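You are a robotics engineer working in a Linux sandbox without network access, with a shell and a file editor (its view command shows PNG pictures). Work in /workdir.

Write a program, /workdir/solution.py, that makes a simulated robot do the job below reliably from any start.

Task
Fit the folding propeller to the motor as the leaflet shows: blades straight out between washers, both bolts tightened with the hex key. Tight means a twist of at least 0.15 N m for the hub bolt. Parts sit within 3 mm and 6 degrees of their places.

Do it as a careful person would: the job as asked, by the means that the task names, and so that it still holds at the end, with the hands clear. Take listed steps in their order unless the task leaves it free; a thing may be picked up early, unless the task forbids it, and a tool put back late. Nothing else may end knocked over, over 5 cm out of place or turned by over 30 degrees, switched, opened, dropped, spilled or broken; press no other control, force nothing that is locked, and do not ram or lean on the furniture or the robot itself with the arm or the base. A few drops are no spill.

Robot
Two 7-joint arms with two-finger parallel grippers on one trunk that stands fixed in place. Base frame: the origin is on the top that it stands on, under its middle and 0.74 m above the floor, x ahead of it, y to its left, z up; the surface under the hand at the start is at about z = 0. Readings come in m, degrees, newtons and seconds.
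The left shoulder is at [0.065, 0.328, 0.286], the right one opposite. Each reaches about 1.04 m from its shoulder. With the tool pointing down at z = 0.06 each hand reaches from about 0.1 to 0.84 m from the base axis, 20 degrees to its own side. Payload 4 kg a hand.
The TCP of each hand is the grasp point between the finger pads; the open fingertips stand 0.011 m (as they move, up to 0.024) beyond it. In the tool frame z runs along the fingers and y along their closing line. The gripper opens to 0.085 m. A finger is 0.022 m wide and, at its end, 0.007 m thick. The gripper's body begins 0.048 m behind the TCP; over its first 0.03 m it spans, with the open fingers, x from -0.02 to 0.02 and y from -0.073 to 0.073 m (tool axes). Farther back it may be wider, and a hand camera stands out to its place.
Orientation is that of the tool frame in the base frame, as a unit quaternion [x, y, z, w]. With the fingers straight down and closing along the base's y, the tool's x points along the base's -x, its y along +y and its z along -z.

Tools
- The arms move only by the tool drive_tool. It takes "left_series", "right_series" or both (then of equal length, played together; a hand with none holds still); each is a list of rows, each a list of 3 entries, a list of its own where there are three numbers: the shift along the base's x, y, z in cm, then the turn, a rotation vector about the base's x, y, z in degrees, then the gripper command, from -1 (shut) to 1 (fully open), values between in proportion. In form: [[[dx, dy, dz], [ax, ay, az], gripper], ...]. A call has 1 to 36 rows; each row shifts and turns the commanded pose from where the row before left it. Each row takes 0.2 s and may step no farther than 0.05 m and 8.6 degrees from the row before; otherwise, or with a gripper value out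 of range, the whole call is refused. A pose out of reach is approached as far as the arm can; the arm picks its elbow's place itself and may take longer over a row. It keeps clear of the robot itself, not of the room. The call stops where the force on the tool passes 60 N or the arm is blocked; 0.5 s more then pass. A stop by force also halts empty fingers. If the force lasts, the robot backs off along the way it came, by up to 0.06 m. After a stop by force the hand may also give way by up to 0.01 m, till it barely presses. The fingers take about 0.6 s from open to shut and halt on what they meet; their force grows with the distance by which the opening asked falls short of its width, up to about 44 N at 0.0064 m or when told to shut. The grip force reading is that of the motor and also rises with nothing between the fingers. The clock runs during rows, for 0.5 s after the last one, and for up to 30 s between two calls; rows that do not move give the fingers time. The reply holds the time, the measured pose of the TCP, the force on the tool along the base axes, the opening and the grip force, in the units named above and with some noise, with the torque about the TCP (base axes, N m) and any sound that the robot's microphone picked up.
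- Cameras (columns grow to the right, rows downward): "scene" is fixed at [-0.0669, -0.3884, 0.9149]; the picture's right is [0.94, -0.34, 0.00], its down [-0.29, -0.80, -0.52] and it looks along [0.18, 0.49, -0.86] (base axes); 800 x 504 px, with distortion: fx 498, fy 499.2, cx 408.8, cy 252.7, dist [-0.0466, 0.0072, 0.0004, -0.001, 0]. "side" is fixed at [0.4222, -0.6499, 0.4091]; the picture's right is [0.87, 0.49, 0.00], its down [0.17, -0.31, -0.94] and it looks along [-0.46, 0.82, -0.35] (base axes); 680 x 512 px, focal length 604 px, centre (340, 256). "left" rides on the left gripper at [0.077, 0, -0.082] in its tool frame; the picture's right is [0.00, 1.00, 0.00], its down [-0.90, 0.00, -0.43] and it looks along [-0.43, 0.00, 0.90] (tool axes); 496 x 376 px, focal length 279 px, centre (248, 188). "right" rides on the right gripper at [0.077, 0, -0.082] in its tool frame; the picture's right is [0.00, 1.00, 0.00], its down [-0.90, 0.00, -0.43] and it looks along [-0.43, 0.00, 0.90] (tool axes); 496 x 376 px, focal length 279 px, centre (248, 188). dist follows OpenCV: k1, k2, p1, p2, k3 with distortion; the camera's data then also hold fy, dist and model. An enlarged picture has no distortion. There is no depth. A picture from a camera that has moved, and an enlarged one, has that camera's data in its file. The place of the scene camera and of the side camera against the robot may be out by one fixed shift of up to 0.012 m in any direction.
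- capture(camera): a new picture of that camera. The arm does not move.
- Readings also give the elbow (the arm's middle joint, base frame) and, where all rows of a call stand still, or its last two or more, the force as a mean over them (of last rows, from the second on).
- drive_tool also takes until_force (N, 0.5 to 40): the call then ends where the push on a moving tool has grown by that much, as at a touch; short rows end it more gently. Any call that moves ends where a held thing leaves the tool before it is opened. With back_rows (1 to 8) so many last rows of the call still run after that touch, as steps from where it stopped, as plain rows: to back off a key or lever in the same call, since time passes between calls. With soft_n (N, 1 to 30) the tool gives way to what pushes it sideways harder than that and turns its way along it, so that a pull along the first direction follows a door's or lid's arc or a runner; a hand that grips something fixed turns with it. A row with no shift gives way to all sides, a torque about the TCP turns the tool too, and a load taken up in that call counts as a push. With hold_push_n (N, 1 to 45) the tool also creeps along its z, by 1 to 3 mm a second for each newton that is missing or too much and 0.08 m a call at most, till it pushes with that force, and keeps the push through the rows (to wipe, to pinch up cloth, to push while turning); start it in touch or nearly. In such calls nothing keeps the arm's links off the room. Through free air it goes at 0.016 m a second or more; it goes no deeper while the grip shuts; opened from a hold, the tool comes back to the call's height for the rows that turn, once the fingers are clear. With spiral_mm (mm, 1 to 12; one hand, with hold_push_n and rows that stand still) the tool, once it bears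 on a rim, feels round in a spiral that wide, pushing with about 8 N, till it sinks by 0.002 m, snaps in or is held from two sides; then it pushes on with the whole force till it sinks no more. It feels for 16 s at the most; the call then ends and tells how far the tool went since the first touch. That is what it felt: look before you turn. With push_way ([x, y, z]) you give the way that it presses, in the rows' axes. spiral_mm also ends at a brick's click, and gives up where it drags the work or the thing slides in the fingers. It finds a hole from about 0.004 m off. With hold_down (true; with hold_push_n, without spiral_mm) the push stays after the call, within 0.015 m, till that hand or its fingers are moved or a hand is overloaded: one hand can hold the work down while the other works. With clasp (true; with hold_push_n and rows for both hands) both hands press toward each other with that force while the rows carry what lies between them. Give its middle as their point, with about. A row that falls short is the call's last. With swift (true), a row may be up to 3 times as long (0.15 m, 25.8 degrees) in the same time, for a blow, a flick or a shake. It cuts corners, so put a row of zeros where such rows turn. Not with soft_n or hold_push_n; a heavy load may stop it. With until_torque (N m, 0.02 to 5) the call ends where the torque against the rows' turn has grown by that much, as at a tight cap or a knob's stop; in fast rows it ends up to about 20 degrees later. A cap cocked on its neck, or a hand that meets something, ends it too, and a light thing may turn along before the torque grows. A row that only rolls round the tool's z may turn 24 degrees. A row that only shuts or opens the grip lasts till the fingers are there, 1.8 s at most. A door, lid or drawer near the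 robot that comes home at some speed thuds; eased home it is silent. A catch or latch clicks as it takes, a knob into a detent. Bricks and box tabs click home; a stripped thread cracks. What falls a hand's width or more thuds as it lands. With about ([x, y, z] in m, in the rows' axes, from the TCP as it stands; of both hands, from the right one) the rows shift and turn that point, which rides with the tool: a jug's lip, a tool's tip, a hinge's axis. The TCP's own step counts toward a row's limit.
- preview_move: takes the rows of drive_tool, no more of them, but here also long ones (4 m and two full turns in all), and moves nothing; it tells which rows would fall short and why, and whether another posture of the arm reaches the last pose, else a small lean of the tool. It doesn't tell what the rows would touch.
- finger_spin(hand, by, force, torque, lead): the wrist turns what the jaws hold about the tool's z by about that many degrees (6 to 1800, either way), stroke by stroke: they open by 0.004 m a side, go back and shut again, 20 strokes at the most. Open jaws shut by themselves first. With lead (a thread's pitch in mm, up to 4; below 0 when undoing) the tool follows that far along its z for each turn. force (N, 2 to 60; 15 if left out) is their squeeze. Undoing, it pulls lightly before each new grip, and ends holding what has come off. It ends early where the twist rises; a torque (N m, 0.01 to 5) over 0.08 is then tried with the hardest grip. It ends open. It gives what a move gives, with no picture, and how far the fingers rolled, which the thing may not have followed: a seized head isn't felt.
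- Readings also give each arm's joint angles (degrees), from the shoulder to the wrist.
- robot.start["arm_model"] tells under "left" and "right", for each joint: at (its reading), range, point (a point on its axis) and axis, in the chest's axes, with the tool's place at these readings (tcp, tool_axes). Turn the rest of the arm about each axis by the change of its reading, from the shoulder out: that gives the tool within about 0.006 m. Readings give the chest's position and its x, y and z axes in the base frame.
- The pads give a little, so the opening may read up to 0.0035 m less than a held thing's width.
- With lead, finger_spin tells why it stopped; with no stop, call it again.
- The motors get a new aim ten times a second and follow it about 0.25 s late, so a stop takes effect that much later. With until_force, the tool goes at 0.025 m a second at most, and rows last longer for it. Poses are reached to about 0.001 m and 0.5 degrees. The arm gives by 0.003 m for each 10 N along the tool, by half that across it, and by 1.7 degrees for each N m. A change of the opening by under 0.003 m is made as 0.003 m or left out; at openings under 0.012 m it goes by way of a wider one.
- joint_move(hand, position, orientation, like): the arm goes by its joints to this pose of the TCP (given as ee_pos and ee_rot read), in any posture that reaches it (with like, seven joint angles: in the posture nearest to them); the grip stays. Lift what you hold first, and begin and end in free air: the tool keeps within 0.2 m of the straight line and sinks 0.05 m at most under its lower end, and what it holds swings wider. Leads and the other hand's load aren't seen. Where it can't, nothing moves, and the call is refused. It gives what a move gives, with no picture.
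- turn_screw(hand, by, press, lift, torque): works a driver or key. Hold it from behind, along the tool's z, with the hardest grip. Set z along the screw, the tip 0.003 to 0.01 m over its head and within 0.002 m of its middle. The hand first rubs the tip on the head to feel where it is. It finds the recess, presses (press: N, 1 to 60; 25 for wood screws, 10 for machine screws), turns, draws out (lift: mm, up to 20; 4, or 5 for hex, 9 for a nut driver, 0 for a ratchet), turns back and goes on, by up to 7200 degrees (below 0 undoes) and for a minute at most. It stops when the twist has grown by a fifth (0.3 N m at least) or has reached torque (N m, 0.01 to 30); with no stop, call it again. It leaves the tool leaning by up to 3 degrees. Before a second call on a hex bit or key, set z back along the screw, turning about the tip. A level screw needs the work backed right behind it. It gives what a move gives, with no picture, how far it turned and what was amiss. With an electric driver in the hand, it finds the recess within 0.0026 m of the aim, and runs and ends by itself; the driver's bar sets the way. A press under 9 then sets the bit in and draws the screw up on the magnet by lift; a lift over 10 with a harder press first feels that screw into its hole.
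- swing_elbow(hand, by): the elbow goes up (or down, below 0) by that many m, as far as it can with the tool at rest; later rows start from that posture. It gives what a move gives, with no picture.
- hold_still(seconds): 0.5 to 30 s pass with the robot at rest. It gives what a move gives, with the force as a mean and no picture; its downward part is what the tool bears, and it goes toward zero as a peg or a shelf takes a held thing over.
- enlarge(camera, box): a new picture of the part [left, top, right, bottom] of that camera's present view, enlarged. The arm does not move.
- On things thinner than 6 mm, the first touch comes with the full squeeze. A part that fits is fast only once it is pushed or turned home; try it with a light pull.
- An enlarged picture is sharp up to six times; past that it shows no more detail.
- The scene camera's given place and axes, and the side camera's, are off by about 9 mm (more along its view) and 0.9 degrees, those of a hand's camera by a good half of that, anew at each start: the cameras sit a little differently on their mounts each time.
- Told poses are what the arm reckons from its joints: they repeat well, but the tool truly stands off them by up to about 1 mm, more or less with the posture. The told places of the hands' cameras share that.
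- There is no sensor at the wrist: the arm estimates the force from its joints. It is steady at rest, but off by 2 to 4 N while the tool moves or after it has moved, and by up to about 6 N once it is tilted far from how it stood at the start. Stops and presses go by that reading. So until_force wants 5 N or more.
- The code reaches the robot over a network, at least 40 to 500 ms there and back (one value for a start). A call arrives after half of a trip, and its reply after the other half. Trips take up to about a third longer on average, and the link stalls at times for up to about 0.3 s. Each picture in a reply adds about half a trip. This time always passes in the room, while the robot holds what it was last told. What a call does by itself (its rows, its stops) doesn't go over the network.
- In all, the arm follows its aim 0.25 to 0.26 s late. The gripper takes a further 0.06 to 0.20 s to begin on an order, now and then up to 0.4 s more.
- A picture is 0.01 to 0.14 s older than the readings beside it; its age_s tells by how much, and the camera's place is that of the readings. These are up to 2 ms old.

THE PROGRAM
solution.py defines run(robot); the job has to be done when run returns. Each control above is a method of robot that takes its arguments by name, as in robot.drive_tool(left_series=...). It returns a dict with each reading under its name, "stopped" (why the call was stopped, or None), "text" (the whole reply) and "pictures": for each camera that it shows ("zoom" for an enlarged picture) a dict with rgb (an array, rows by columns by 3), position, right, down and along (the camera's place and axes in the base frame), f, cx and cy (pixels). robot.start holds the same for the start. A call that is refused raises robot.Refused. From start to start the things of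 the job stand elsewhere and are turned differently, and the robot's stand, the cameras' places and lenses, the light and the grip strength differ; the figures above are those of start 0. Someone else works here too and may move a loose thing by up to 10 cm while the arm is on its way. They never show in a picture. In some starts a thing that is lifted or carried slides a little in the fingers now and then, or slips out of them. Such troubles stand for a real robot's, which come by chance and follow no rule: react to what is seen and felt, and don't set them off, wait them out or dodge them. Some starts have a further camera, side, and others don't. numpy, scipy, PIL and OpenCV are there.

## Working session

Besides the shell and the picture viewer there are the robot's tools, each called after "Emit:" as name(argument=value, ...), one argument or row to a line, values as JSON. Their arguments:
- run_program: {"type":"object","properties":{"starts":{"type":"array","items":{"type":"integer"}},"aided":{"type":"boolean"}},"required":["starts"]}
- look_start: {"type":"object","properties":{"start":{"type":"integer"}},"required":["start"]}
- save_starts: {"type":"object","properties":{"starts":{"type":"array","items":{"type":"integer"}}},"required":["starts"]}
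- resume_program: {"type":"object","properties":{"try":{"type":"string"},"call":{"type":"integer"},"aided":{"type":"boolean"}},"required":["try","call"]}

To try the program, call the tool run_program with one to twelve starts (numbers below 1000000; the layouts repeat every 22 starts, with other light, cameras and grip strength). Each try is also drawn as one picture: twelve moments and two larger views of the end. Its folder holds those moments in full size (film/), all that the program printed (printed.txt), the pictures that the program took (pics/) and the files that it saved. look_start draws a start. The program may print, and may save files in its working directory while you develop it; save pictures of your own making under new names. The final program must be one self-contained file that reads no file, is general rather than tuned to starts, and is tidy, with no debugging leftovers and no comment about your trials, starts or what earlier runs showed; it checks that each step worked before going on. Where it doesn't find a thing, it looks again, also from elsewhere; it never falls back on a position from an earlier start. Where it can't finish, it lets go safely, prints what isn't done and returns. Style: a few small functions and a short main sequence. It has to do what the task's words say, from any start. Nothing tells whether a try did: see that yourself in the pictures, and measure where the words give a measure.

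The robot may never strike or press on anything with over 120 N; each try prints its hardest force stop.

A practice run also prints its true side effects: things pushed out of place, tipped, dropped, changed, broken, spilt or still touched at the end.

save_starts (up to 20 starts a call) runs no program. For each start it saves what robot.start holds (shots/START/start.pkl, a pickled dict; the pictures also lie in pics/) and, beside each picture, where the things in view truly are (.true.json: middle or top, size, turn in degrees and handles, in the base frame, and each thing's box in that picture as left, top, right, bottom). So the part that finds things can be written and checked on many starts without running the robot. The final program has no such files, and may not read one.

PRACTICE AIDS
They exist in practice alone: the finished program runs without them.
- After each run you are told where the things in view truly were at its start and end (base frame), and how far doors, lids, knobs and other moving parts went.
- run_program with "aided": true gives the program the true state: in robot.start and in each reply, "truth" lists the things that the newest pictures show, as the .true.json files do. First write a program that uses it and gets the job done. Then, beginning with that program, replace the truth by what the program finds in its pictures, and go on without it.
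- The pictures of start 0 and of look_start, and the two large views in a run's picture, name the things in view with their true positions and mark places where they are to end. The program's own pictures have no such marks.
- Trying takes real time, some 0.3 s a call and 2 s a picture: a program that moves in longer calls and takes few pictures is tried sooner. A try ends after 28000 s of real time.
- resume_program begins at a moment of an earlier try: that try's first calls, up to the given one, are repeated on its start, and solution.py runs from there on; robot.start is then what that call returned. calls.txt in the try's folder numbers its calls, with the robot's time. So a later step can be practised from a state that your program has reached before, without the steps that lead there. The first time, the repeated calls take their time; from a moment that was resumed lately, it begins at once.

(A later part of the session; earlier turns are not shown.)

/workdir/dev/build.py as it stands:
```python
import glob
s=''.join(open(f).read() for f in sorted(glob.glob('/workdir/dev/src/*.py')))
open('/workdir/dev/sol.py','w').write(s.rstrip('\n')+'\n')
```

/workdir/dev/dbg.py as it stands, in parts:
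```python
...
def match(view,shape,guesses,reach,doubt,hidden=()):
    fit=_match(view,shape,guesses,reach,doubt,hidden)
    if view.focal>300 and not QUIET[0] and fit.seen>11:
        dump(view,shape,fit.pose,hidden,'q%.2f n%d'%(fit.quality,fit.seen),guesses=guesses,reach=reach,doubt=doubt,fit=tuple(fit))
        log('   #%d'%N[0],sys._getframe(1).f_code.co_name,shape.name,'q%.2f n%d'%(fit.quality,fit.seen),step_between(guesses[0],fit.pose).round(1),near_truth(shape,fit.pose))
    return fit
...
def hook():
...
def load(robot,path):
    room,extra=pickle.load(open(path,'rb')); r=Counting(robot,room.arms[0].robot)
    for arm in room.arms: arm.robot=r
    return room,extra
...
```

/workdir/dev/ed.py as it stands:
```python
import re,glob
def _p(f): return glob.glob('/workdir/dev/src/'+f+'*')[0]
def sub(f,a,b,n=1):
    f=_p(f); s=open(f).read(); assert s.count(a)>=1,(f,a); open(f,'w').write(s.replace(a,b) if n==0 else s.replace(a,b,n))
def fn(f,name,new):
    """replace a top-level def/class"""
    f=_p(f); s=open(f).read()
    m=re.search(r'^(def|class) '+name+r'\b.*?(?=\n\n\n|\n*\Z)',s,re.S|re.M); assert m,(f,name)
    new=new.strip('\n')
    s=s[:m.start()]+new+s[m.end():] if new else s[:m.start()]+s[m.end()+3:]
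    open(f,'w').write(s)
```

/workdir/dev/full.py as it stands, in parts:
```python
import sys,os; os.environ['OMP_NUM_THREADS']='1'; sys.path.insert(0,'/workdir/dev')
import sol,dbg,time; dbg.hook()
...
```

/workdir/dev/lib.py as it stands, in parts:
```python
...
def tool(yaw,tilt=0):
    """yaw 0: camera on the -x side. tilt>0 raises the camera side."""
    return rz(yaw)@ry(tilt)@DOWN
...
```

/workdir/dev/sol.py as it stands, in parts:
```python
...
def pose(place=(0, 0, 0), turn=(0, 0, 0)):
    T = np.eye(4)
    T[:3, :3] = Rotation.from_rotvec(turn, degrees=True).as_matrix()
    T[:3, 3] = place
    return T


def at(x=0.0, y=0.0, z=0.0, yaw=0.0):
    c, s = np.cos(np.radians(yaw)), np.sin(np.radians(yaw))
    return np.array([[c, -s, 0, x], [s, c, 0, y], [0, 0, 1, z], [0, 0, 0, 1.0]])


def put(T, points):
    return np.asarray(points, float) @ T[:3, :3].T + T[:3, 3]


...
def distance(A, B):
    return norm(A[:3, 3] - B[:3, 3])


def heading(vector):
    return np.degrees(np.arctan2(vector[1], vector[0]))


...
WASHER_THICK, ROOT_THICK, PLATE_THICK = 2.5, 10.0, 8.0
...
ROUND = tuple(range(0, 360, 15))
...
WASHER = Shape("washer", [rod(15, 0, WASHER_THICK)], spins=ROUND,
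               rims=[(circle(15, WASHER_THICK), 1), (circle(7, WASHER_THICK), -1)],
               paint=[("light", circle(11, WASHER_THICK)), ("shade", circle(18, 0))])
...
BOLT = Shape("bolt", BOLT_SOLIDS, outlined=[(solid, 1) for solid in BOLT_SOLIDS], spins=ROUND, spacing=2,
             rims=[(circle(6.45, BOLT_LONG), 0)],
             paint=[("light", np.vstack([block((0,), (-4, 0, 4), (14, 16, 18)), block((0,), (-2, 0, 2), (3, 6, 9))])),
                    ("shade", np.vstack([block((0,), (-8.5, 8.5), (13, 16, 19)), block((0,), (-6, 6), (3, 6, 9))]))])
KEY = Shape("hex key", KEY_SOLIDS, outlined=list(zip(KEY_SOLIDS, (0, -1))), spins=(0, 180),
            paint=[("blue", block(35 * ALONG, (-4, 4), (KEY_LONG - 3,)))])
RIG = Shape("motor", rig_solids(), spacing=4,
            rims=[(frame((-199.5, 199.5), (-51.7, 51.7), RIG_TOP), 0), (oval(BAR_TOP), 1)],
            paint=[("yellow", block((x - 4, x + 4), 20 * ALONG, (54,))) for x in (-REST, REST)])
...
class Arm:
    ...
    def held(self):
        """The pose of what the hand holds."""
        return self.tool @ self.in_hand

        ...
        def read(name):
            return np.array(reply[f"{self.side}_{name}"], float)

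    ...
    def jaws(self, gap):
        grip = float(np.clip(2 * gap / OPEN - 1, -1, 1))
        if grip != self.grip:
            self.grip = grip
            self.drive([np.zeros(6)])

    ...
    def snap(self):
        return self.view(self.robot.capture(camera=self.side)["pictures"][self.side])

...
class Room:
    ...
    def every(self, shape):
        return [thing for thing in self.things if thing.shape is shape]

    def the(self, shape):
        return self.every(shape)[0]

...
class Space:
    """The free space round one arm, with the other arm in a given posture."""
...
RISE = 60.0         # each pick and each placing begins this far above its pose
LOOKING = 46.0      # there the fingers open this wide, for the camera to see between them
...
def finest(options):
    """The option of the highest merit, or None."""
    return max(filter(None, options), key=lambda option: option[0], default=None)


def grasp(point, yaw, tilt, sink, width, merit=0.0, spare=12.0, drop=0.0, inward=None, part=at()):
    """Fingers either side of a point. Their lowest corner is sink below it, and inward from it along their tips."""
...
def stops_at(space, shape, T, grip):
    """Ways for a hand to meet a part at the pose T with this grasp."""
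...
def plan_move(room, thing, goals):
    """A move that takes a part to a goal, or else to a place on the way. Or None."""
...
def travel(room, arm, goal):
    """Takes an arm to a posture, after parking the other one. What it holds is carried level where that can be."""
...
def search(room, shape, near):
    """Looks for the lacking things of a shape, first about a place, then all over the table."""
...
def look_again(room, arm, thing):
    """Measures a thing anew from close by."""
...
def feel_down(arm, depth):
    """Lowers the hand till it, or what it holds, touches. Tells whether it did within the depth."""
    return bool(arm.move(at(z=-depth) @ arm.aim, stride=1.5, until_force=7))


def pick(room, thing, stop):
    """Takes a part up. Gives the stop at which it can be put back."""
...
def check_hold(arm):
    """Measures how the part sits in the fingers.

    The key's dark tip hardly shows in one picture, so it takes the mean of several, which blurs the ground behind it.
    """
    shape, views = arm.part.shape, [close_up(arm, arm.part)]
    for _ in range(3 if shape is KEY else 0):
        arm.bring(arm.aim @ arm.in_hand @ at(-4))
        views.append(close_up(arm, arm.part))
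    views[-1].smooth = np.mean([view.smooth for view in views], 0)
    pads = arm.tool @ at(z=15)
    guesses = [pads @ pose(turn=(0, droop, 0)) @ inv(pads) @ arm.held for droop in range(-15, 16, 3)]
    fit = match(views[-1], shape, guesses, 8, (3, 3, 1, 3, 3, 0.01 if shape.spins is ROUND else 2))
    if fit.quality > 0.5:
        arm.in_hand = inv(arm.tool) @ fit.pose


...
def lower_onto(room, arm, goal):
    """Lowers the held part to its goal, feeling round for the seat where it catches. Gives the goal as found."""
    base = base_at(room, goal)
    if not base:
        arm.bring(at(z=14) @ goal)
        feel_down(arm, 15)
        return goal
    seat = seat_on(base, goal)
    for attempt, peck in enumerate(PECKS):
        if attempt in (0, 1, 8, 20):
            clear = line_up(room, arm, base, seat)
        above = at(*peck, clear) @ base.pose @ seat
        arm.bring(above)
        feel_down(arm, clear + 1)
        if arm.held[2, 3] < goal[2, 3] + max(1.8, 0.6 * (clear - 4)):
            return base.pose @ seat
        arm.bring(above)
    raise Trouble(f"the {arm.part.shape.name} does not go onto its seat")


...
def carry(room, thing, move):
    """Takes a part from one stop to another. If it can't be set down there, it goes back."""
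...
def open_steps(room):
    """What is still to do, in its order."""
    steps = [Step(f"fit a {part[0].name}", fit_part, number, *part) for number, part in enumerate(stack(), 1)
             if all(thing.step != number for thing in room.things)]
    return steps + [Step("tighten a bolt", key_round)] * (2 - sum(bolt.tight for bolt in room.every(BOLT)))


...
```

```bash
cd /workdir/runs; awk '/STEP 7/{f=1} f' 044_start1/trace.txt | grep -v "stray.* f[0-9][0-9][0-9] " | cut -c1-150 | head -90
```

```text
[205] STEP 7 fit a bolt 8 t 422 cpu 36
[205]  pick bolt l m-1.8 t40 yaw34 at [143. 571.   8.] w 13 23.0
[216]    #44 stray bolt 0.84 f1310 [133. 565.  11.] slant 90 head -148 TRUE-seen [-0.1  0.   0.5] yaw 0.9 tilt 90.0
[216] !! in pick : the bolt has moved
[216] STEP 8 fit a bolt 8 t 453 cpu 46
[216]  pick bolt l m-2.1 t25 yaw32 at [146. 571.  12.] w 13 23.0
[218]    #45 stray bolt 0.45 f1316 [135. 565.  11.] slant 75 head -161 TRUE-seen [-0.4 -1.7  1.2] yaw 12.7 tilt 90.0
[218] !! in pick : a bolt is lost
[218] search bolt [135. 565.  11.]
[222]    #46 small_things bolt q0.84 n73 [ 0.3 -2.6  0.   0.  -0.   0.5] TRUE-seen [  3.9 -16.8  -3. ] yaw -40.4 tilt 90.0
[222]    #47 small_things bolt q1.00 n71 [ 0.3 -0.4 -0.   0.  -0.   0.2] TRUE-seen [-17.1  -8.   -3. ] yaw 31.9 tilt 90.0
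[223]    #50 stray bolt 0.88 f1637 [135. 565.  11.] slant 90 head -148 TRUE-seen [0.2 0.  0.5] yaw 0.5 tilt 90.0
[223] things [('motor', 144, 250, 21), ('tray', 168, 599, 6), ('hex k', 94, 599, 100), ('blade', 145, 371, 60), ('blade', 145, 129, 60), ('clamp', 145
[223] STEP 9 fit a bolt 8 t 470 cpu 63
[223]  pick bolt l m-2.7 t25 yaw32 at [145. 571.  12.] w 13 23.0
[226]    #51 stray bolt 0.48 f1326 [135. 565.  11.] slant 90 head -157 TRUE-seen [ 0.  -1.3  0.5] yaw 8.1 tilt 90.0
[226] !! in pick : a bolt is lost
[226] search bolt [135. 565.  11.]
[230]    #52 small_things bolt q0.84 n74 [ 0.9 -1.8 -0.   0.  -0.  -0.2] TRUE-seen [  3.3 -17.5  -3. ] yaw -39.8 tilt 90.0
[230]    #53 small_things bolt q1.00 n71 [ 0.8  0.3 -0.   0.  -0.  -0.3] TRUE-seen [-17.6  -8.7  -3. ] yaw 32.3 tilt 90.0
[231]    #55 stray bolt 0.58 f1637 [136. 566.  11.] slant 90 head -145 TRUE-seen [ 0.4 -1.4  0.5] yaw -1.5 tilt 90.0
[232]    #56 small_things bolt q1.00 n73 [ 0.7  0.3 -0.   0.  -0.   2. ] TRUE-seen [-17.5  -8.7  -3. ] yaw 30.1 tilt 90.0
[233]    #59 stray bolt 0.57 f1637 [135. 566.  11.] slant 90 head -145 TRUE-seen [ 0.4 -1.4  0.5] yaw -1.7 tilt 90.0
[234]    #60 stray bolt 0.39 f1637 [149. 554.  11.] slant 75 head 139 TRUE-seen [-5.5  9.5  1.2] yaw 72.6 tilt 90.0
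[235]    #61 small_things bolt q0.76 n54 [ 0.8 -1.8 -0.   0.  -0.  -0.1] TRUE-seen [  3.3 -17.5  -3. ] yaw -39.9 tilt 90.0
[235]    #62 small_things bolt q1.00 n53 [ 0.9  0.4 -0.   0.  -0.  -0.1] TRUE-seen [-17.7  -8.7  -3. ] yaw 32.2 tilt 90.0
[236]    #65 stray bolt 0.59 f1637 [136. 565.  11.] slant 90 head -146 TRUE-seen [ 0.5 -1.5  0.5] yaw -1.4 tilt 90.0
[237]    #66 stray bolt 0.38 f1637 [149. 554.  11.] slant 75 head 139 TRUE-seen [-5.5  9.5  1.2] yaw 72.6 tilt 90.0
[238]    #67 small_things bolt q0.82 n77 [ 0.7 -1.8 -0.   0.  -0.   0.1] TRUE-seen [  3.4 -17.5  -3. ] yaw -40.1 tilt 90.0
[238]    #68 small_things bolt q1.00 n73 [ 0.7  0.3 -0.   0.  -0.   2.2] TRUE-seen [-17.5  -8.6  -3. ] yaw 29.8 tilt 90.0
[239]    #71 stray bolt 0.69 f1637 [135. 566.  11.] slant 90 head -146 TRUE-seen [ 0.  -0.9  0.5] yaw -2.7 tilt 90.0
[239] things [('motor', 144, 250, 21), ('tray', 168, 599, 6), ('hex k', 94, 599, 100), ('blade', 145, 371, 60), ('blade', 145, 129, 60), ('clamp', 145
[239] STEP 10 fit a bolt 8 t 499 cpu 103
[239]  pick bolt l m-2.8 t25 yaw34 at [145. 572.  12.] w 13 23.0
[242]    #72 stray bolt 0.59 f1326 [135. 566.  11.] slant 90 head -141 TRUE-seen [-0.9 -1.3  0.5] yaw -8.0 tilt 90.0
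[245]    feel False short -0.2 F [-2.  1. -1.] 
[247] STOPPED drive_tool stopped in row 3 (left hand): the held thing left the tool; the commanded pose is now the measured one
[247] !! in pick : a bolt is lost
[247] search bolt [136. 566.  35.]
[251]    #73 small_things bolt q0.81 n69 [ 0.6 -2.2 -0.   0.  -0.   0.9] TRUE-seen [  3.6 -17.2  -3. ] yaw -40.8 tilt 90.0
[251]    #74 small_things bolt q1.00 n65 [ 0.7  0.  -0.   0.  -0.   0.3] TRUE-seen [-18.5  -9.4  -4. ] yaw -51.3 tilt 89.0
[252]    #79 stray bolt 0.87 f1637 [134. 564.  11.] slant 90 head -143 TRUE-seen [ 0.6 -0.2 -0.5] yaw -87.2 tilt 89.0
[252] things [('motor', 144, 250, 21), ('tray', 168, 599, 6), ('hex k', 94, 599, 100), ('blade', 145, 371, 60), ('blade', 145, 129, 60), ('clamp', 145
[252] STEP 11 fit a bolt 8 t 554 cpu 121
[252]  pick bolt l m-5.5 t35 yaw37 at [143. 571.  12.] w 13 23.0
[255]    #80 stray bolt 0.52 f1316 [134. 564.  11.] slant 90 head -139 TRUE-seen [ 1.1 -0.2 -0.5] yaw 84.6 tilt 89.0
[255] !! in pick : a bolt is lost
[255] search bolt [134. 564.  11.]
[259]    #81 small_things bolt q0.80 n74 [ 0.  -2.5 -0.   0.   0.  -0.5] TRUE-seen [  4.1 -16.9  -3. ] yaw -39.4 tilt 90.0
[259]    #82 small_things bolt q1.00 n71 [ 0.1 -0.3 -0.   0.  -0.  -0.1] TRUE-seen [-18.  -9.  -4.] yaw -50.8 tilt 89.0
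[260]    #85 stray bolt 0.84 f1626 [134. 564.  11.] slant 90 head -143 TRUE-seen [ 0.8  0.1 -0.5] yaw 86.6 tilt 89.0
[260] things [('motor', 144, 250, 21), ('tray', 168, 599, 6), ('hex k', 94, 599, 100), ('blade', 145, 371, 60), ('blade', 145, 129, 60), ('clamp', 145
[260] STEP 12 fit a bolt 8 t 581 cpu 140
[260]  pick bolt l m-2.8 t35 yaw37 at [143. 571.  12.] w 13 23.0
[263]    #86 stray bolt 0.46 f1316 [134. 564.  11.] slant 90 head -138 TRUE-seen [ 0.6 -0.6 -0.5] yaw 86.9 tilt 89.0
[263] !! in pick : a bolt is lost
[263] search bolt [134. 564.  11.]
[267]    #87 small_things bolt q0.80 n74 [ 0.3 -2.5 -0.   0.  -0.  -1. ] TRUE-seen [  3.9 -16.8  -3. ] yaw -39.0 tilt 90.0
[267]    #88 small_things bolt q1.00 n71 [ 0.3 -0.3 -0.   0.  -0.  -0.1] TRUE-seen [-18.1  -9.   -4. ] yaw -50.8 tilt 89.0
[268]    #90 stray bolt 0.60 f1637 [134. 564.  11.] slant 90 head -141 TRUE-seen [ 1.3 -0.7 -0.5] yaw -53.5 tilt 89.0
[269]    #91 small_things bolt q1.00 n73 [ 0.3 -0.2 -0.   0.  -0.   0.6] TRUE-seen [-18.1  -9.1  -4. ] yaw -51.6 tilt 89.0
[270]    #93 stray bolt 0.81 f1626 [134. 564.  11.] slant 90 head -143 TRUE-seen [ 0.7  0.  -0.5] yaw -87.1 tilt 89.0
[270] things [('motor', 144, 250, 21), ('tray', 168, 599, 6), ('hex k', 94, 599, 100), ('blade', 145, 371, 60), ('blade', 145, 129, 60), ('clamp', 145
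[270] STEP 13 fit a bolt 8 t 605 cpu 163
[270]  pick bolt l m-4.9 t35 yaw37 at [143. 571.  12.] w 13 23.0
[273]    #94 stray bolt 0.81 f1316 [134. 564.  11.] slant 90 head -143 TRUE-seen [ 0.4  0.2 -0.5] yaw -84.4 tilt 89.0
[276]    feel False short -0.2 F [-1. -1. -2.] 
[278]    gap 12.9
[278]  set l m-2.7 t35 yaw56 at [270. -23.   6.]
[292]    feel False short 1.3 F [-1.  2.  3.] z 6.9
[296]    #95 stray bolt 0.83 f1310 [263. -33.   6.] slant 90 head -123 TRUE-seen [ 0.5 -0.3 -0.6] yaw -87.0 tilt 89.0
[296] STEP 14 fit a bolt 8 t 694 cpu 187
[296]  pick bolt l m-11.2 t-35 yaw57 at [271. -22.   7.] w 13 23
[299]    #96 stray bolt 0.78 f1088 [264. -32.   7.] slant 90 head -123 TRUE-seen [ 0.3 -1.5 -0.4] yaw -84.5 tilt 89.0
[302]    feel False short 0.3 F [ 1. -0. -0.] 
[304]    gap 12.9
[304]  set l m-5.4 t55 yaw30 at [154. 624.   7.]
[314]    #97 line_up bores q0.97 n38 [ 1.4  0.4  0.   0.  -0.  -0. ] 
[315]    #98 check_hold bolt q0.88 n94 [-3.4 -2.2  0.9 -8.1 11.6 -0.3] TRUE-seen [-0.4 -0.2  1.9] yaw -17.8 tilt 1.0
[317]    feel False short -0.5 F [-3. -1. -2.] z 5.1
[321]    #99 look_again bolt q0.97 n120 [-0.3 -0.2 -0.1 -0.  -0.   0. ] TRUE-seen [0.  0.5 0. ] yaw -17.9 tilt 0.0
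[321] STEP 15 fit a bolt 8 t 748 cpu 195
[321]  pick bolt l m-1.5 t25 yaw30 at [155. 625.   5.] w 13 25.0
[323]    #100 look_again bolt q0.94 n120 [-0.1  0.4 -0.1  0.   0.   0. ] TRUE-seen [0.1 0.1 0.1] yaw -17.9 tilt 0.0
[326]    feel False short -0.1 F [-2.  0. -3.] 
[328]    gap 11.6
[328]  set l m-3.6 t25 yaw-60 at [145. 223.  68.]
[339]    #101 line_up clamp plate q0.92 n149 [-0.3  0.4  0.   0.   0.  -0.4] TRUE-seen [ 0.2 -0.1  0.1] yaw 0.4 tilt 0.0
[340]    #102 check_hold bolt q0.95 n73 [-0.9  1.1 -2.4  0.1  1.2 -0. ] TRUE-seen [-1.1  3.   1.4] yaw -32.4 tilt 1.0
[342]    feel True short 5.0 F [-1.  2.  1.] z 71.9
```

```bash
cd /workdir/runs; ls -d 0[23]*_start* | tr '\n' ' '; echo; for d in 02[6-9]_start* 03[0-2]_start*; do [ -f $d/trace.txt ] && grep -h "check_hold" $d/trace.txt | grep -v key | sed "s/^\[[0-9]*\] *#[0-9]* check_hold/$d/; s/_start/_/; s/TRUE-seen/T/" | cut -c1-120; done | awk '{print}' | python3 -c "
import sys,re
import numpy as np
for l in sys.stdin:
    m=re.findall(r'\[([^\]]*)\]',l)
    if len(m)<2: continue
    s=np.array(m[0].split(),float); e=np.array(m[1].split(),float); t=float(l.split()[-1])
    if np.abs(s[:3]+e).max()>1.3 or t>2 or 'bolt' in l: print(l.split('[')[0][:22],'prior err',(s[:3]+e).round(1),'fit err',e,'turn',s[3:],'tilt',t)
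"
```

```text
020_start9 021_start9 022_start9 023_start0 023_start1 023_start2 023_start3 024_start0 024_start1 024_start2 024_start3 024_start4 024_start5 024_start6 024_start7 024_start8 024_start9 025_start11 025_start12 025_start13 025_start15 025_start16 025_start17 025_start18 025_start19 026_start0 027_start0 027_start9 028_start9 029_start9 030_start0 030_start1 030_start2 030_start3 030_start4 030_start7 031_start0 032_start0 033_start0 034_start4 035_start4 036_start4 037_start4 038_start4 039_start2 
027_0 washer q0.72 n15 prior err [-1.7 -0.3 -0.1] fit err [-1.5  0.1 -0.5] turn [ 2.4 -5.2 -0. ] tilt 2.0
027_0 blade q0.93 n159 prior err [-1.8  0.7  3.7] fit err [-1.4 -0.1  3.4] turn [2.1 0.8 0.2] tilt 1.0
027_0 bolt q0.86 n81  prior err [ 0.  -0.3  0.3] fit err [-0.  -0.8 -0. ] turn [-0.2  0.1  0. ] tilt 1.0
027_0 bolt q0.40 n65  prior err [1.6 2.2 0.4] fit err [-1.7 -0.3  0.5] turn [-0.1 -0.1  0. ] tilt 90.0
027_0 bolt q0.85 n89  prior err [-0.6 -1.2 -0.5] fit err [ 0.3 -0.4  0.7] turn [0.4 1.4 0. ] tilt 1.0
027_0 bolt q0.81 n68  prior err [ 2.1 -0.4  0.1] fit err [-0.1 -1.  -1.2] turn [-1.7 -5.2 -0. ] tilt 5.0
027_0 bolt q0.85 n68  prior err [-2.8 -3.9 -0.6] fit err [-0.4 -2.5 -2.4] turn [-3.4  8.4 -0. ] tilt 17.0
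027_0 bolt q0.67 n72  prior err [-1.  -3.2 -1.2] fit err [ 0.1  1.2 -1. ] turn [-3.3  0.8 -0. ] tilt 32.0
027_0 bolt q0.27 n74  prior err [-1.4 -0.7  1.7] fit err [-1.8  1.3  1.9] turn [ 0.1 -0.2 -0. ] tilt 76.0
027_0 bolt q0.51 n71  prior err [-0.8 -1.3  1.7] fit err [-2.2  0.6  1.3] turn [-2.6 -2.1  0. ] tilt 75.0
027_0 bolt q0.43 n75  prior err [-2.4  1.6  0.8] fit err [-1.   1.9  0.1] turn [2.  2.6 0. ] tilt 78.0
027_0 bolt q0.47 n113  prior err [-0.6 -0.6 -0.7] fit err [ 3.3  1.4 -0.8] turn [-2.5  1.5 -0. ] tilt 74.0
027_9 blade q0.96 n186 prior err [-0.6 -1.4 -0.9] fit err [-0.4 -1.5 -0. ] turn [-0.6  0.3  0.4] tilt 1.0
027_9 blade q0.93 n149 prior err [-0.1  0.2  5.2] fit err [-0.4  0.   5. ] turn [-3.4 -1.   0.1] tilt 0.0
027_9 blade q0.92 n189 prior err [ 0.  -0.9 -1.6] fit err [ 0.1 -1.2 -0.9] turn [-0.5 -0.   0.2] tilt 1.0
027_9 bolt q1.00 n63  prior err [-0.7 -0.5  0.1] fit err [-0.8 -0.5 -0.7] turn [-0.8 -0.2 -0. ] tilt 1.0
027_9 bolt q0.96 n68  prior err [-0.8 -0.4  0. ] fit err [-1.1 -0.  -0.7] turn [ 0.3 -1.5  0. ] tilt 1.0
030_0 blade q0.93 n195 prior err [-0.4 -1.4 -0.1] fit err [-0.3  0.3  0.5] turn [-0.6 -0.1 -0.4] tilt 1.0
030_0 blade q0.94 n159 prior err [-1.3  0.2  2.9] fit err [-1.3 -0.1  2.6] turn [ 1.7  0.8 -0.2] tilt 0.0
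030_0 bolt q0.94 n69  prior err [ 0.8 -1.2  0.7] fit err [ 0.1 -0.8  0.5] turn [-3.4 -1.9  0. ] tilt 4.0
030_0 bolt q0.87 n89  prior err [-1.  -1.  -0.9] fit err [ 0.2 -0.2 -0.3] turn [-0.9  1.5 -0. ] tilt 0.0
030_0 bolt q0.93 n68  prior err [ 1.3 -0.1  0.3] fit err [0.4 0.1 0.2] turn [-1.5  0.3  0. ] tilt 1.0
030_2 washer q0.71 n15 prior err [0.3 2.7 1. ] fit err [1.1 2.3 1.7] turn [ 3.3 -3.5 -0. ] tilt 3.0
030_2 blade q0.92 n190 prior err [0.9 1.3 2.4] fit err [1.  0.6 2.8] turn [-2.1 -0.2 -0.2] tilt 2.0
030_2 blade q0.95 n165 prior err [1.5 0.7 4.8] fit err [ 1.1 -0.   4.7] turn [ 2.5  0.4 -0.1] tilt 1.0
030_2 washer q0.66 n15 prior err [-0.1  2.4  1.1] fit err [-0.5  1.1  0.7] turn [-2.  -0.8 -0. ] tilt 1.0
030_2 bolt q0.94 n65  prior err [-0.1  2.4  0.8] fit err [0.5 0.9 0.2] turn [0.4 2.5 0. ] tilt 1.0
030_2 bolt q0.86 n88  prior err [-0.4 -0.8  2.6] fit err [ 0.9 -0.   1.2] turn [-1.9  2.4  0. ] tilt 2.0
030_2 bolt q0.88 n68  prior err [-0.1  2.8  1.3] fit err [0.2 1.  1.2] turn [ 1.2 -0.9 -0. ] tilt 2.0
030_4 blade q0.94 n159 prior err [ 0.3 -1.1  3.2] fit err [-0.1 -0.1  3. ] turn [-2.3 -1.5  0.4] tilt 1.0
030_4 bolt q0.97 n66  prior err [-0.8  0.5  0.3] fit err [-0.4  0.5 -0.8] turn [1.2 1.2 0. ] tilt 2.0
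030_4 bolt q0.94 n66  prior err [-0.9  0.9  0. ] fit err [ 0.3  0.9 -1.5] turn [-0.1 -0.8  0. ] tilt 3.0
030_7 washer q0.81 n15 prior err [ 1.4 -0.2  0.7] fit err [ 1.5 -0.3  0.8] turn [ 1.2 -0.5 -0. ] tilt 3.0
030_7 blade q0.94 n191 prior err [-1.   0.2  1.2] fit err [-0.3 -0.1  1.8] turn [3.7 1.2 0.3] tilt 4.0
030_7 blade q0.90 n159 prior err [ 1.3 -1.5 -6. ] fit err [ 0.8 -0.9 -5.3] turn [-1.1 -2.2 -0.1] tilt 4.0
```

```bash
cd /workdir/runs; for d in 044_start*; do grep -h "check_hold" $d/trace.txt | grep -v bolt | sed "s/^\[[0-9]*\] *#[0-9]* check_hold/$d/; s/_start/_/; s/TRUE-seen/T/; s/\[[^]]*\]//" | cut -c1-120; done
```

```text
044_0 washer q0.74 n156  T [ 0.6  0.2 -0.4] yaw 60.9 tilt 1.0
044_0 washer q0.78 n165  T [-0.6  1.3  1.9] yaw -45.2 tilt 1.0
044_0 blade q0.92 n193  T [0.1 1.7 1.6] yaw -0.4 tilt 1.0
044_0 blade q0.96 n159  T [-0.1  1.1  3.7] yaw 0.1 tilt 1.0
044_0 washer q0.80 n153  T [0.5 0.3 1.1] yaw 27.9 tilt 1.0
044_0 washer q0.77 n154  T [0.4 0.1 0.7] yaw 27.7 tilt 1.0
044_0 clamp plate q0.91 n212  T [ 0.7 -0.1  1.3] yaw 0.0 tilt 0.0
044_1 washer q0.50 n159  T [ 1.1 -0.4 -0.1] yaw -73.0 tilt 0.0
044_1 washer q0.71 n150  T [-0.4  0.2  0.9] yaw 68.8 tilt 1.0
044_1 blade q0.97 n192  T [0.3 0.2 1.9] yaw -0.4 tilt 1.0
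044_1 blade q0.92 n158  T [-0.3 -0.4  4.1] yaw 0.3 tilt 0.0
044_1 washer q0.82 n153  T [-0.3  0.3 -0.1] yaw -69.6 tilt 1.0
044_1 washer q0.72 n152  T [-0.1  0.2  0.3] yaw -27.0 tilt 2.0
044_1 clamp plate q0.92 n210  T [0.3 0.7 0.3] yaw 0.1 tilt 3.0
044_3 washer q0.72 n151  T [-0.   0.1 -0.7] yaw -27.8 tilt 0.0
044_3 washer q0.48 n155  T [ 0.6  0.4 -1.3] yaw -60.9 tilt 0.0
044_3 blade q0.93 n156  T [1.  0.1 3.7] yaw -0.0 tilt 0.0
044_3 blade q0.95 n183  T [-0.2 -0.1 -0.1] yaw -0.1 tilt 5.0
044_3 washer q0.69 n163  T [-0.1 -0.1 -0.7] yaw 0.1 tilt 2.0
044_9 washer q0.72 n148  T [-0.8  0.1  0.9] yaw -67.9 tilt 2.0
```

```bash
cd /workdir/runs; grep -v "stray.* f[0-9][0-9][0-9] \|small_things" 044_start9/trace.txt | cut -c1-150 | sed -n 4,62p
```

```text
[38] things [('motor', 194, -201, 21), ('tray', 217, 149, 6), ('hex k', 145, 150, 100), ('blade', 199, -651, 6), ('blade', 191, -466, 6), ('clamp', 32
[41]    #4 survey_tray tray q0.94 n180 [ 1.   0.  -0.2 -0.   0.   0.1] 
[41] things [('motor', 194, -201, 21), ('tray', 218, 149, 6), ('hex k', 145, 150, 100), ('blade', 199, -651, 6), ('blade', 191, -466, 6), ('clamp', 32
[41] STEP 0 fit a washer 1 t 106 cpu 8
[41]  pick washer l m-1.0 t25 yaw-45 at [247. 125.  15.] w 30 42.0
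[53]    #11 look_again washer q0.99 n153 [ 0.6  0.6  0.2 -0.  -0.   0. ] TRUE-seen [-0.  -0.2 -0.2] yaw 89.7 tilt 0.0
[56]    feel False short -0.0 F [ 1.  1. -0.] 
[58]    gap 30.0
[58]  set l m-1.1 t25 yaw105 at [ 194. -227.   55.]
[61] REFUSED joint_move it found no way there; nothing moved
[62] REFUSED joint_move it found no way there; nothing moved
[63] REFUSED joint_move it found no way there; nothing moved
[64] REFUSED joint_move it found no way there; nothing moved
[64] !! in travel : the left arm finds no free way
[64]  set l m-1.0 t25 yaw-45 at [248. 125.  18.]
[67]    feel False short -0.3 F [0. 1. 1.] z 16.7
[71]    #12 look_again washer q0.97 n155 [ 0.7  0.2  0.2 -0.  -0.   0. ] TRUE-seen [-0.7 -0.4 -0.4] yaw -46.3 tilt 0.0
[71] STEP 1 fit a washer 1 t 165 cpu 9
[71]  pick washer l m-0.8 t25 yaw-15 at [249. 125.  15.] w 30 42.0
[76]    #13 look_again washer q1.00 n157 [-0.4  0.1  0.1 -0.  -0.  -0. ] TRUE-seen [-0.3 -0.5 -0.5] yaw -46.3 tilt 0.0
[79]    feel False short -0.1 F [2. 1. 1.] 
[81]    gap 27.6
[81]  set l m-1.2 t25 yaw105 at [ 194. -227.   55.]
[85]    aside 20
[87]    #14 line_up posts q0.90 n58 [2.  0.2 0.  0.  0.  0.2] 
[88]    #15 check_hold washer q0.72 n148 [  1.6  -3.6  -1.1 -13.6  -6.3  -0.4] TRUE-seen [-0.8  0.1  0.9] yaw -67.9 tilt 2.0
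[90]    feel False short 0.4 F [-0.  1.  2.] z 54.4
[94]    #16 look_again washer q1.00 n137 [-0.5 -0.3 -0.   0.  -0.   0. ] TRUE-seen [-0.2  0.4 -0.2] yaw -68.2 tilt 0.0
[94] STEP 2 fit a washer 2 t 219 cpu 10
[94]  pick washer l m-1.2 t25 yaw0 at [294. 125.  15.] w 30 42.0
[97]    #17 look_again washer q1.00 n157 [ 0.8  0.   0.2  0.  -0.   0. ] TRUE-seen [-0.1  0.2 -0.3] yaw 89.9 tilt 0.0
[100]    feel False short 0.1 F [2. 2. 1.] 
[102]    gap 30.0
[102]  set l m-1.3 t25 yaw135 at [ 195. -173.   55.]
[108] STOPPED joint_move stopped (left hand): the held thing left the tool; the commanded pose is now the measured one
[108] !! in travel : a washer is lost
[108] search washer [ 179. -149.  120.]
[114]    #19 stray washer 1.14 f1637 [ 338. -201.    6.] slant 0 head -19 TRUE-seen [ 2.1 -0.8 -0.2] yaw 82.2 tilt 0.0
[114] things [('motor', 196, -201, 21), ('tray', 218, 149, 6), ('hex k', 145, 150, 100), ('blade', 199, -651, 6), ('blade', 191, -466, 6), ('clamp', 3
[114] STEP 3 fit a washer 2 t 270 cpu 12
[114]  pick washer l m-5.0 t-0 yaw-119 at [ 341. -202.   -0.] w 30 38
[118]    #20 look_again washer q0.98 n181 [ 1.9 -0.1 -0.2  0.  -0.  -0. ] TRUE-seen [ 0.2 -0.7 -0. ] yaw 82.2 tilt 0.0
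[121]    feel False short 2.1 F [ 0. -0.  3.] 
[123] STOPPED drive_tool stopped in row 1 (left hand): the held thing left the tool; the commanded pose is now the measured one
[125] !! in pick : a washer is lost
[125] search washer [ 343. -202.    1.]
[131]    #22 stray washer 1.16 f1637 [ 354. -212.    1.] slant 0 head 80 TRUE-seen [ 0.5  0.3 -0.3] yaw 84.1 tilt 0.0
[131] things [('motor', 196, -201, 21), ('tray', 218, 149, 6), ('hex k', 145, 150, 100), ('blade', 199, -651, 6), ('blade', 191, -466, 6), ('clamp', 3
[131] STEP 4 fit a washer 2 t 317 cpu 14
[131]  pick washer l m-5.1 t0 yaw30 at [ 354. -212.    0.] w 30 38
[134]    #23 look_again washer q0.96 n181 [ 0.2  0.2 -0.1 -0.   0.  -0. ] TRUE-seen [ 0.4  0.2 -0.2] yaw 84.1 tilt 0.0
[137]    feel False short 2.1 F [0. 2. 4.] 
[141] !! in pick : a washer is lost
[141] search washer [ 355. -212.    1.]
[146]    #25 stray washer 1.18 f1637 [ 352. -207.    1.] slant 0 head -62 TRUE-seen [ 0.4  0.6 -0.3] yaw 83.6 tilt 0.0
[146] things [('motor', 196, -201, 21), ('tray', 218, 149, 6), ('hex k', 145, 150, 100), ('blade', 199, -651, 6), ('blade', 191, -466, 6), ('clamp', 3
[146] STEP 5 fit a washer 2 t 341 cpu 15
[146]  pick washer l m-5.7 t-0 yaw105 at [ 352. -207.    0.] w 30 38
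[149]    #26 look_again washer q0.98 n181 [ 0.6 -0.1 -0.1 -0.  -0.  -0. ] TRUE-seen [-0.2  0.7 -0.2] yaw 83.6 tilt 0.0
```

```bash
cd /workdir/runs; grep -v "stray.* f[0-9][0-9][0-9] \|small_things" 044_start3/trace.txt | cut -c1-150 | grep -A9 "STEP [236] " | head -40; awk '/STEP 7/{f=1} f' 044_start1/trace.txt | sed -n '/^.342/,/^.347/p' | cut -c1-150
```

```text
[82] STEP 2 fit a blade 3 t 178 cpu 18
[82]  pick blade l m-1.0 t25 yaw-13 at [157.  54.  -0.] w 32 44.0
[92]    #22 look_again blade q0.87 n188 [-0.9  0.8 -0.  -0.   0.  -0.1] TRUE-seen [-0.6 -0.   0.8] yaw -0.1 tilt 0.0
[95]    feel False short 0.1 F [-1. -0. -0.] 
[98] !! in pick : a blade is lost
[98] search blade [248.  34.   5.]
[101] things [('motor', 154, -250, 21), ('tray', 131, -599, 6), ('hex k', 205, -600, 100), ('blade', 234, 207, 6), ('clamp', 59, -118, 4), ('leafl', 4
[101] STEP 3 fit a blade 3 t 214 cpu 18
[101]  pick blade l m-1.5 t25 yaw-12 at [217.  12.  -0.] w 32 44.0
[104]    #23 look_again blade q0.91 n185 [ 0.8 -0.5 -0.   0.   0.  -0.2] TRUE-seen [ 0.  -0.2  0.8] yaw 0.0 tilt 0.0
[107]    feel False short -0.5 F [ 0. -1.  1.] 
[109]    gap 31.9
[109]  set l m-0.7 t25 yaw90 at [ 155. -223.   55.]
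[114]    #24 line_up posts q0.82 n56 [-0.2  0.7  0.  -0.  -0.   0. ] 
[115]    #25 check_hold blade q0.93 n156 [  0.1  -4.7  -0.6 -17.2  -1.3  -0.1] TRUE-seen [1.  0.1 3.7] yaw -0.0 tilt 0.0
[117]    feel False short 1.1 F [-1.  0.  3.] z 54.7
[121]    #26 look_again blade q0.88 n127 [ 0.2 -0.3  0.  -0.  -0.  -0.1] TRUE-seen [ 0.4 -0.5  0.2] yaw 0.2 tilt 1.0
--
[166] STEP 6 fit a washer 5 t 330 cpu 27
[166]  pick washer r m-1.2 t25 yaw-90 at [  55. -625.   15.] w 30 42.0
[172]    #34 look_again washer q1.00 n127 [ 0.2  0.   0.2 -0.   0.   0. ] TRUE-seen [-0.2 -0.3 -0.4] yaw -89.6 tilt 0.0
[175]    feel False short -0.6 F [1. 1. 1.] 
[177]    gap 30.0
[177]  set r m-3.9 t25 yaw60 at [ 155. -223.   68.]
[184]    #35 line_up posts q0.91 n56 [ 0.4 -0.3  0.  -0.  -0.   0. ] 
[185]    #36 check_hold washer q0.69 n163 [ -1.7  -1.9  -0.6 -10.9   7.5   0.1] TRUE-seen [-0.1 -0.1 -0.7] yaw 0.1 tilt 2.0
[187]    feel False short -0.2 F [ 2. -0. -0.] z 66.3
[191]    #37 look_again washer q1.00 n131 [ 0.3  0.1  0.4  0.  -0.   0. ] TRUE-seen [ 0.4 -0.  -0.2] yaw 0.1 tilt 0.0
[342]    feel True short 5.0 F [-1.  2.  1.] z 71.9
[346]    #103 look_again bolt q0.54 n120 [ 3.6 -6.9  0.  -0.  -0.  -0. ] TRUE-seen [-1.2  2.8  1.1] yaw -36.6 tilt 56.0
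[346] !! in set_down : a bolt is lost
[346] search bolt [145. 223.  80.]
[389]    #104 small_things bolt q0.41 n49 [ 0.1 -5.1 -0.   0.   0.  -0. ] TRUE-seen [  2.7 -14.6  -3. ] yaw -39.9 tilt 90.0
[389]    #105 small_things bolt q0.37 n93 [-1.9  1.3 -0.  -0.   0.  -0.1] TRUE-seen [ 4.6 28.9 -3. ] yaw -39.9 tilt 90.0
[450]    #106 stray bolt 0.51 f643 [  42. -389.    8.] slant 90 head -12 TRUE-seen [101.3 615.5  72.5] yaw -84.6 tilt 56.0
[451]    #107 stray bolt 0.24 f1626 [  48. -397.    6.] slant 75 head -18 TRUE-seen [ 99.1 614.8  73.2] yaw -79.4 tilt 56.0
[478]    #108 small_things bolt q0.64 n14 [-2.3  2.2  0.   0.   0.   0. ] TRUE-seen [ 5.1 28.1 -3. ] yaw -40.0 tilt 90.0
[530]    #109 stray bolt 0.53 f852 [ 162. -386.    8.] slant 90 head -13 TRUE-seen [-14.6 608.7  72.5] yaw -83.8 tilt 56.0
[531]    #110 stray bolt 0.31 f1626 [ 164. -390.    6.] slant 75 head -4 TRUE-seen [-15.6 609.1  73.2] yaw 87.1 tilt 56.0
[538] !! in search : a bolt is nowhere to be seen
```

```bash
cd /workdir/runs; python3 - <<'E'
import glob,re
for f in sorted(glob.glob('0[234]*_start*/trace.txt')):
    out=[];cur=None
    for l in open(f):
        n=int(re.match(r'\[(\d+)\]',l).group(1)) if l.startswith('[') else 0
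        m=re.search(r' pick (\w+)',l)
        if m and '!!' not in l: kind=m.group(1)[:2]; cur=None
        m=re.search(r'   gap ([\d.]+)',l)
        if m and 'turn' not in l: out.append(kind+m.group(1)); cur=n
        if 'left the tool' in l:
            if cur: out[-1]+='<SLIP+%d>'%(n-cur)
            else: out.append(kind+'<slip in pick>')
    if len(out)>2: print(f.split('/')[0],' '.join(out))
E
sed -n '100,110p' 044_start9/calls.txt | cut -c1-200
```

```text
027_start0 wa28.9 wa29.9 bl32.0 bl32.0 wa28.9 wa28.3 cl34.1 bo12.7<SLIP+10> bo20.0 bo12.7 bo11.7 bo12.7
027_start9 wa27.6 wa30.0 bl31.9 bl31.9 bl31.9 wa30.0 wa27.6 cl34.0 bo11.2 bo11.6 he18.1
030_start0 wa28.3 wa29.9 bl32.0 bl32.0 wa28.3 wa28.3 cl34.1 bo11.7 bo20.0 bo12.7 bo11.7 he17.9 he17.9 he17.9 he17.9
030_start2 wa30.0 wa28.1 bl32.0 bl32.0 wa28.1 wa30.0 cl34.0 bo11.2 bo20.1 bo12.9 bo11.6 he18.2
030_start4 wa28.5 wa30.1 bl31.6 bl31.9 wa30.1 wa27.6 cl34.1 bo11.5 bo11.5 he18.0
030_start7 wa29.9 wa27.9 bl31.9 bl31.9<SLIP+1> bl31.9 wa28.4 wa29.9<SLIP+3>
031_start0 he17.9 he17.9 he17.9 he17.9 he17.9
044_start0 wa28.3 wa29.9 bl32.0 bl32.0 wa28.3 wa28.3 cl34.1 bo12.7 bo13.3
044_start1 wa28.6 wa27.9 bl32.0 bl32.0 wa28.6 wa27.9 cl34.0 bo<slip in pick> bo12.9 bo12.9 bo11.6
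044_start3 wa27.9 wa28.3 bl31.9 bl31.9 wa30.0<SLIP+3> wa30.0
044_start9 wa30.0 wa27.6 wa30.0<SLIP+6> wa<slip in pick> wa<slip in pick> wa<slip in pick> wa30.0<SLIP+1>
100 244.1 s joint_move
101 248.1 s joint_move
102 251.0 s joint_move
103 253.7 s joint_move
104 256.0 s joint_move
105 257.9 s drive_tool
106 263.8 s joint_move
107 269.6 s joint_move
108 269.9 s capture
109 270.3 s enlarge
110 271.5 s enlarge
```

```bash
cd /workdir; grep "STEP [12] " runs/044_start0/trace.txt runs/044_start9/trace.txt; cat > solution.py <<'E'
import sys,os; os.environ['OMP_NUM_THREADS']='1'; sys.path.insert(0,'/workdir/dev')
import sol,dbg,time; dbg.hook()
from sol import *
def run(robot):
    folder,k=open('/workdir/dev/arg.txt').read().split()
    room,_=dbg.load(robot,'/workdir/runs/%s/state_%s.pkl'%(folder,k))
    step=open_steps(room)[0]; goal=room.the(RIG).pose@step.seat
    thing=min([t for t in room.every(WASHER) if not t.step],key=lambda t:distance(t.pose,goal))
    move=plan_move(room,thing,[goal]); sol.pick(room,thing,move.first); arm=move.first.arm
    def rep(i):
        arm.snap(); c=arm.held[:3,3]
        t=min([t for t in dbg.R[0].truth if 'washer' in t['name']],key=lambda t:norm(1000*np.array(t['centre'])-c))
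        print(i,'t %.0f gap %.1f'%(dbg.R[0].t,arm.gap),put(inv(arm.tool),1000*np.array(t['centre'])).round(1),t['tilt'],'yaw rel %.0f'%((t['yaw']-heading(arm.tool[:,1]))%45))
    rep(-1)
    try:
        for i in range(12):
            sol.travel(room,arm,move[2-i%2].posture); rep(i)
    except Trouble as e: print(e,dbg.R[0].t,arm.gap,arm.tool[:3,3])
E
echo "044_start0 1" > dev/arg.txt
```

```text
runs/044_start0/trace.txt:[59] STEP 1 fit a washer 2 t 150 cpu 16
runs/044_start0/trace.txt:[90] STEP 2 fit a blade 3 t 216 cpu 20
runs/044_start9/trace.txt:[71] STEP 1 fit a washer 1 t 165 cpu 9
runs/044_start9/trace.txt:[94] STEP 2 fit a washer 2 t 219 cpu 10
```

Emit:
resume_program(
  try="044_start0",
  call=59,
  aided=true,
)

```text
start 0: the program ran to its end; ended at 264 s after 56 calls; force stops 0; side effects: fp low0 is still touched; picture: runs/045_start0/film.png
truly, at the start (base frame, m): propeller blade middle [0.197, 0.548, 0.007], turned 4.0 degrees; nylon washer middle [0.055, -0.075, 0.016], turned -90.0 degrees; nylon washer middle [0.102, -0.075, 0.016], turned -90.0 degrees; propeller blade middle [0.192, 0.681, 0.007], turned 6.0 degrees; nylon washer middle [0.055, -0.125, 0.016], turned -90.0 degrees; nylon washer middle [0.102, -0.125, 0.016], turned -90.0 degrees; clamp plate middle [0.099, -0.218, 0.004], turned -146.0 degrees; hub bolt middle [0.145, -0.075, 0.015], turned -90.0 degrees; hub bolt middle [0.171, -0.114, 0.012], turned -83.0 degrees; t-handle hex key middle [0.205, -0.1, 0.066], turned -90.0 degrees; leaflet middle [0.467, 0.18, 0.133], turned -84.0 degrees; tape measure middle [0.52, -0.27, 0.033], turned -107.0 degrees
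truly, at the end (base frame, m): propeller blade middle [0.197, 0.548, 0.007], turned 4.0 degrees; nylon washer middle [0.056, -0.075, 0.075], turned -90.0 degrees; nylon washer middle [0.154, 0.277, 0.053], turned 151.0 degrees; propeller blade middle [0.192, 0.681, 0.007], turned 6.0 degrees; nylon washer middle [0.055, -0.125, 0.016], turned -90.0 degrees; nylon washer middle [0.102, -0.125, 0.016], turned -90.0 degrees; clamp plate middle [0.099, -0.218, 0.004], turned -146.0 degrees; hub bolt middle [0.145, -0.075, 0.015], turned -90.0 degrees; hub bolt middle [0.171, -0.114, 0.012], turned -83.0 degrees; t-handle hex key middle [0.205, -0.1, 0.066], turned -90.0 degrees
-1 t 190 gap 29.9 [-6.6  1.4 22.8] 1 yaw rel 45
0 t 195 gap 29.9 [-5.3  0.  22.4] 2 yaw rel 45
1 t 202 gap 29.9 [-5.9  1.1 22.1] 1 yaw rel 45
2 t 208 gap 29.9 [-5.5  0.2 21.7] 2 yaw rel 0
3 t 214 gap 29.9 [-6.1  0.5 22.2] 1 yaw rel 45
4 t 223 gap 29.9 [-5.6 -0.1 22. ] 1 yaw rel 45
5 t 229 gap 29.9 [-6.1  0.8 22.3] 1 yaw rel 0
6 t 235 gap 29.9 [-6.1 -0.8 22.4] 1 yaw rel 0
7 t 241 gap 29.9 [-6.1  1.4 22.2] 1 yaw rel 45
8 t 247 gap 29.9 [-5.1  0.3 21.7] 2 yaw rel 0
9 t 252 gap 29.9 [-6.9  1.2 22.1] 1 yaw rel 45
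10 t 258 gap 29.9 [-5.6 -0.1 22.2] 1 yaw rel 0
11 t 263 gap 29.9 [-6.6  1.  22.8] 1 yaw rel 45
```

```bash
cd /workdir/dev; python3 - <<'E'
from ed import *
sub('h_',"""    guesses = [pads @ pose(turn=(0, droop, 0)) @ inv(pads) @ arm.held for droop in range(-15, 16, 3)]
    fit = match(views[-1], shape, guesses, 8, (3, 3, 1, 3, 3, 0.01 if shape.spins is ROUND else 2))
""","""    droops, lean = range(-15, 16, 3) if shape is KEY else [0], 0.3 if shape is BOLT else 3
    guesses = [pads @ pose(turn=(0, droop, 0)) @ inv(pads) @ arm.held for droop in droops]
    fit = match(views[-1], shape, guesses, 8, (3, 3, 1 if shape is KEY else 0.1, lean, lean, 0.01 if shape.spins is ROUND else 2))
""")
sub('h_',"0.6 * (clear - 4)","0.4 * (clear - 4)")
E
python3 build.py; cd ..; cat > solution.py <<'E'
import sys,os; os.environ['OMP_NUM_THREADS']='1'; sys.path.insert(0,'/workdir/dev')
import sol,dbg,time; dbg.hook()
from sol import *
def run(robot):
    room,_=dbg.load(robot,'/workdir/runs/044_start9/state_3.pkl')
    thing=min([t for t in room.every(WASHER) if not t.step],key=lambda t:t.pose[2,3])
    arm=room.arms[0]
    def true():
        arm.snap(); c=thing.pose[:3,3]
        return min([t for t in dbg.R[0].truth if 'washer' in t['name']],key=lambda t:norm(1000*np.array(t['centre'])-c))
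    for tilt,rise in [(0,None),(0,0),(0,.7),(15,None),(15,0),(25,None),(25,0),(35,None),(45,None),(0,None),(25,None)]:
        grip=grasp((0,0,WASHER_THICK),0,tilt,1.9,30,spare=8)
        stop=finest(stops_at(Space(room,arm,without=thing),WASHER,thing.pose,grip))
        arm.jaws(LOOKING); sol.travel(room,arm,stop.posture)
        t=true(); c=1000*np.array(t['centre']); P=stop.pose.copy(); P[:2,3]=c[:2]; thing.pose=P.copy()
        try: sol.look_again(room,arm,thing)
        except Lost: print('lost look')
        P[:2,3]=thing.pose[:2,3]; thing.pose=P
        tool=P@inv(grip.in_hand); arm.jaws(grip.opening); arm.move(at(z=14)@tool); f0=arm.force.copy()
        st=sol.feel_down(arm,18); z1=arm.tool[2,3]-tool[2,3]; a1=arm.aim[2,3]-tool[2,3]; f1=arm.force-f0
        if rise is not None: arm.move(at(z=arm.tool[2,3]+rise-arm.aim[2,3])@arm.aim)
        z2=arm.tool[2,3]-tool[2,3]
        arm.jaws(0); g=arm.gap; z3=arm.tool[2,3]-tool[2,3]; f3=arm.force-f0
        arm.move(at(z=20)@tool); t=true(); c=1000*np.array(t['centre'])
        print(tilt,rise,'stop',st,'z %.1f aim %.1f F %.0f | z %.1f | closed z %.1f F %.0f gap %.1f -> %.1f'%(z1,a1,f1[2],z2,z3,f3[2],g,arm.gap),'dev',(c-put(arm.tool@grip.in_hand,(0,0,1.25))).round(1),t['tilt'])
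        if arm.gap>20: arm.move(at(z=1)@tool)
        arm.jaws(grip.opening); arm.move(at(z=RISE)@tool); thing.pose[:2,3]=c[:2]
E
```

```text
(no output)
```

Emit:
resume_program(
  try="044_start9",
  call=114,
  aided=true,
)

```text
start 9: the program crashed; ended at 310 s after 13 calls; force stops 0; side effects: none; picture: runs/046_start9/film.png
truly, at the start (base frame, m): propeller blade middle [0.175, -0.471, 0.007], turned -169.0 degrees; nylon washer middle [0.295, 0.125, 0.016], turned 90.0 degrees; nylon washer middle [0.248, 0.125, 0.016], turned 90.0 degrees; propeller blade middle [0.183, -0.648, 0.007], turned 168.0 degrees; nylon washer middle [0.295, 0.175, 0.016], turned 90.0 degrees; nylon washer middle [0.248, 0.175, 0.016], turned 90.0 degrees; clamp plate middle [0.324, -0.004, 0.004], turned -25.0 degrees; hub bolt middle [0.205, 0.125, 0.015], turned 90.0 degrees; hub bolt middle [0.205, 0.175, 0.015], turned 90.0 degrees; t-handle hex key middle [0.145, 0.15, 0.066], turned 90.0 degrees
truly, at the end (base frame, m): propeller blade middle [0.175, -0.471, 0.007], turned -169.0 degrees; nylon washer middle [0.192, -0.178, 0.066], turned -134.0 degrees; nylon washer middle [0.195, -0.227, 0.053], turned -147.0 degrees; propeller blade middle [0.183, -0.648, 0.007], turned 168.0 degrees; nylon washer middle [0.295, 0.175, 0.016], turned 90.0 degrees; nylon washer middle [0.248, 0.175, 0.016], turned 90.0 degrees; clamp plate middle [0.324, -0.004, 0.004], turned -25.0 degrees; hub bolt middle [0.205, 0.125, 0.015], turned 90.0 degrees; hub bolt middle [0.205, 0.175, 0.015], turned 90.0 degrees; leaflet middle [-0.112, -0.288, 0.133], turned 92.0 degrees; t-handle hex key middle [0.145, 0.15, 0.066], turned 90.0 degrees
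lost look
0 None stop True z 20.5 aim 20.5 F 2 | z 20.5 | closed z 20.3 F -1 gap 0.0 -> 0.0 dev [-59.6 -15.1  31.4] 0
Traceback (most recent call last):
  File "solution.py", line 14, in run
    arm.jaws(LOOKING); sol.travel(room,arm,stop.posture)
                                           ^^^^^^^^^^^^
AttributeError: 'NoneType' object has no attribute 'posture'
```

```bash
cd /workdir; grep "STEP 0 " runs/044_start0/trace.txt; python3 - <<'E'
s=open('solution.py').read()
s=s.replace("044_start9/state_3","044_start0/state_0")
s=s.replace("""    arm=room.arms[0]
""","""    move=plan_move(room,thing,[at(330,-20,0)]); sol.carry(room,thing,move); arm=move.first.arm; thing.pose=at(*thing.pose[:2,3])
""")
open('solution.py','w').write(s)
E
```

```text
[39] STEP 0 fit a washer 1 t 105 cpu 13
```

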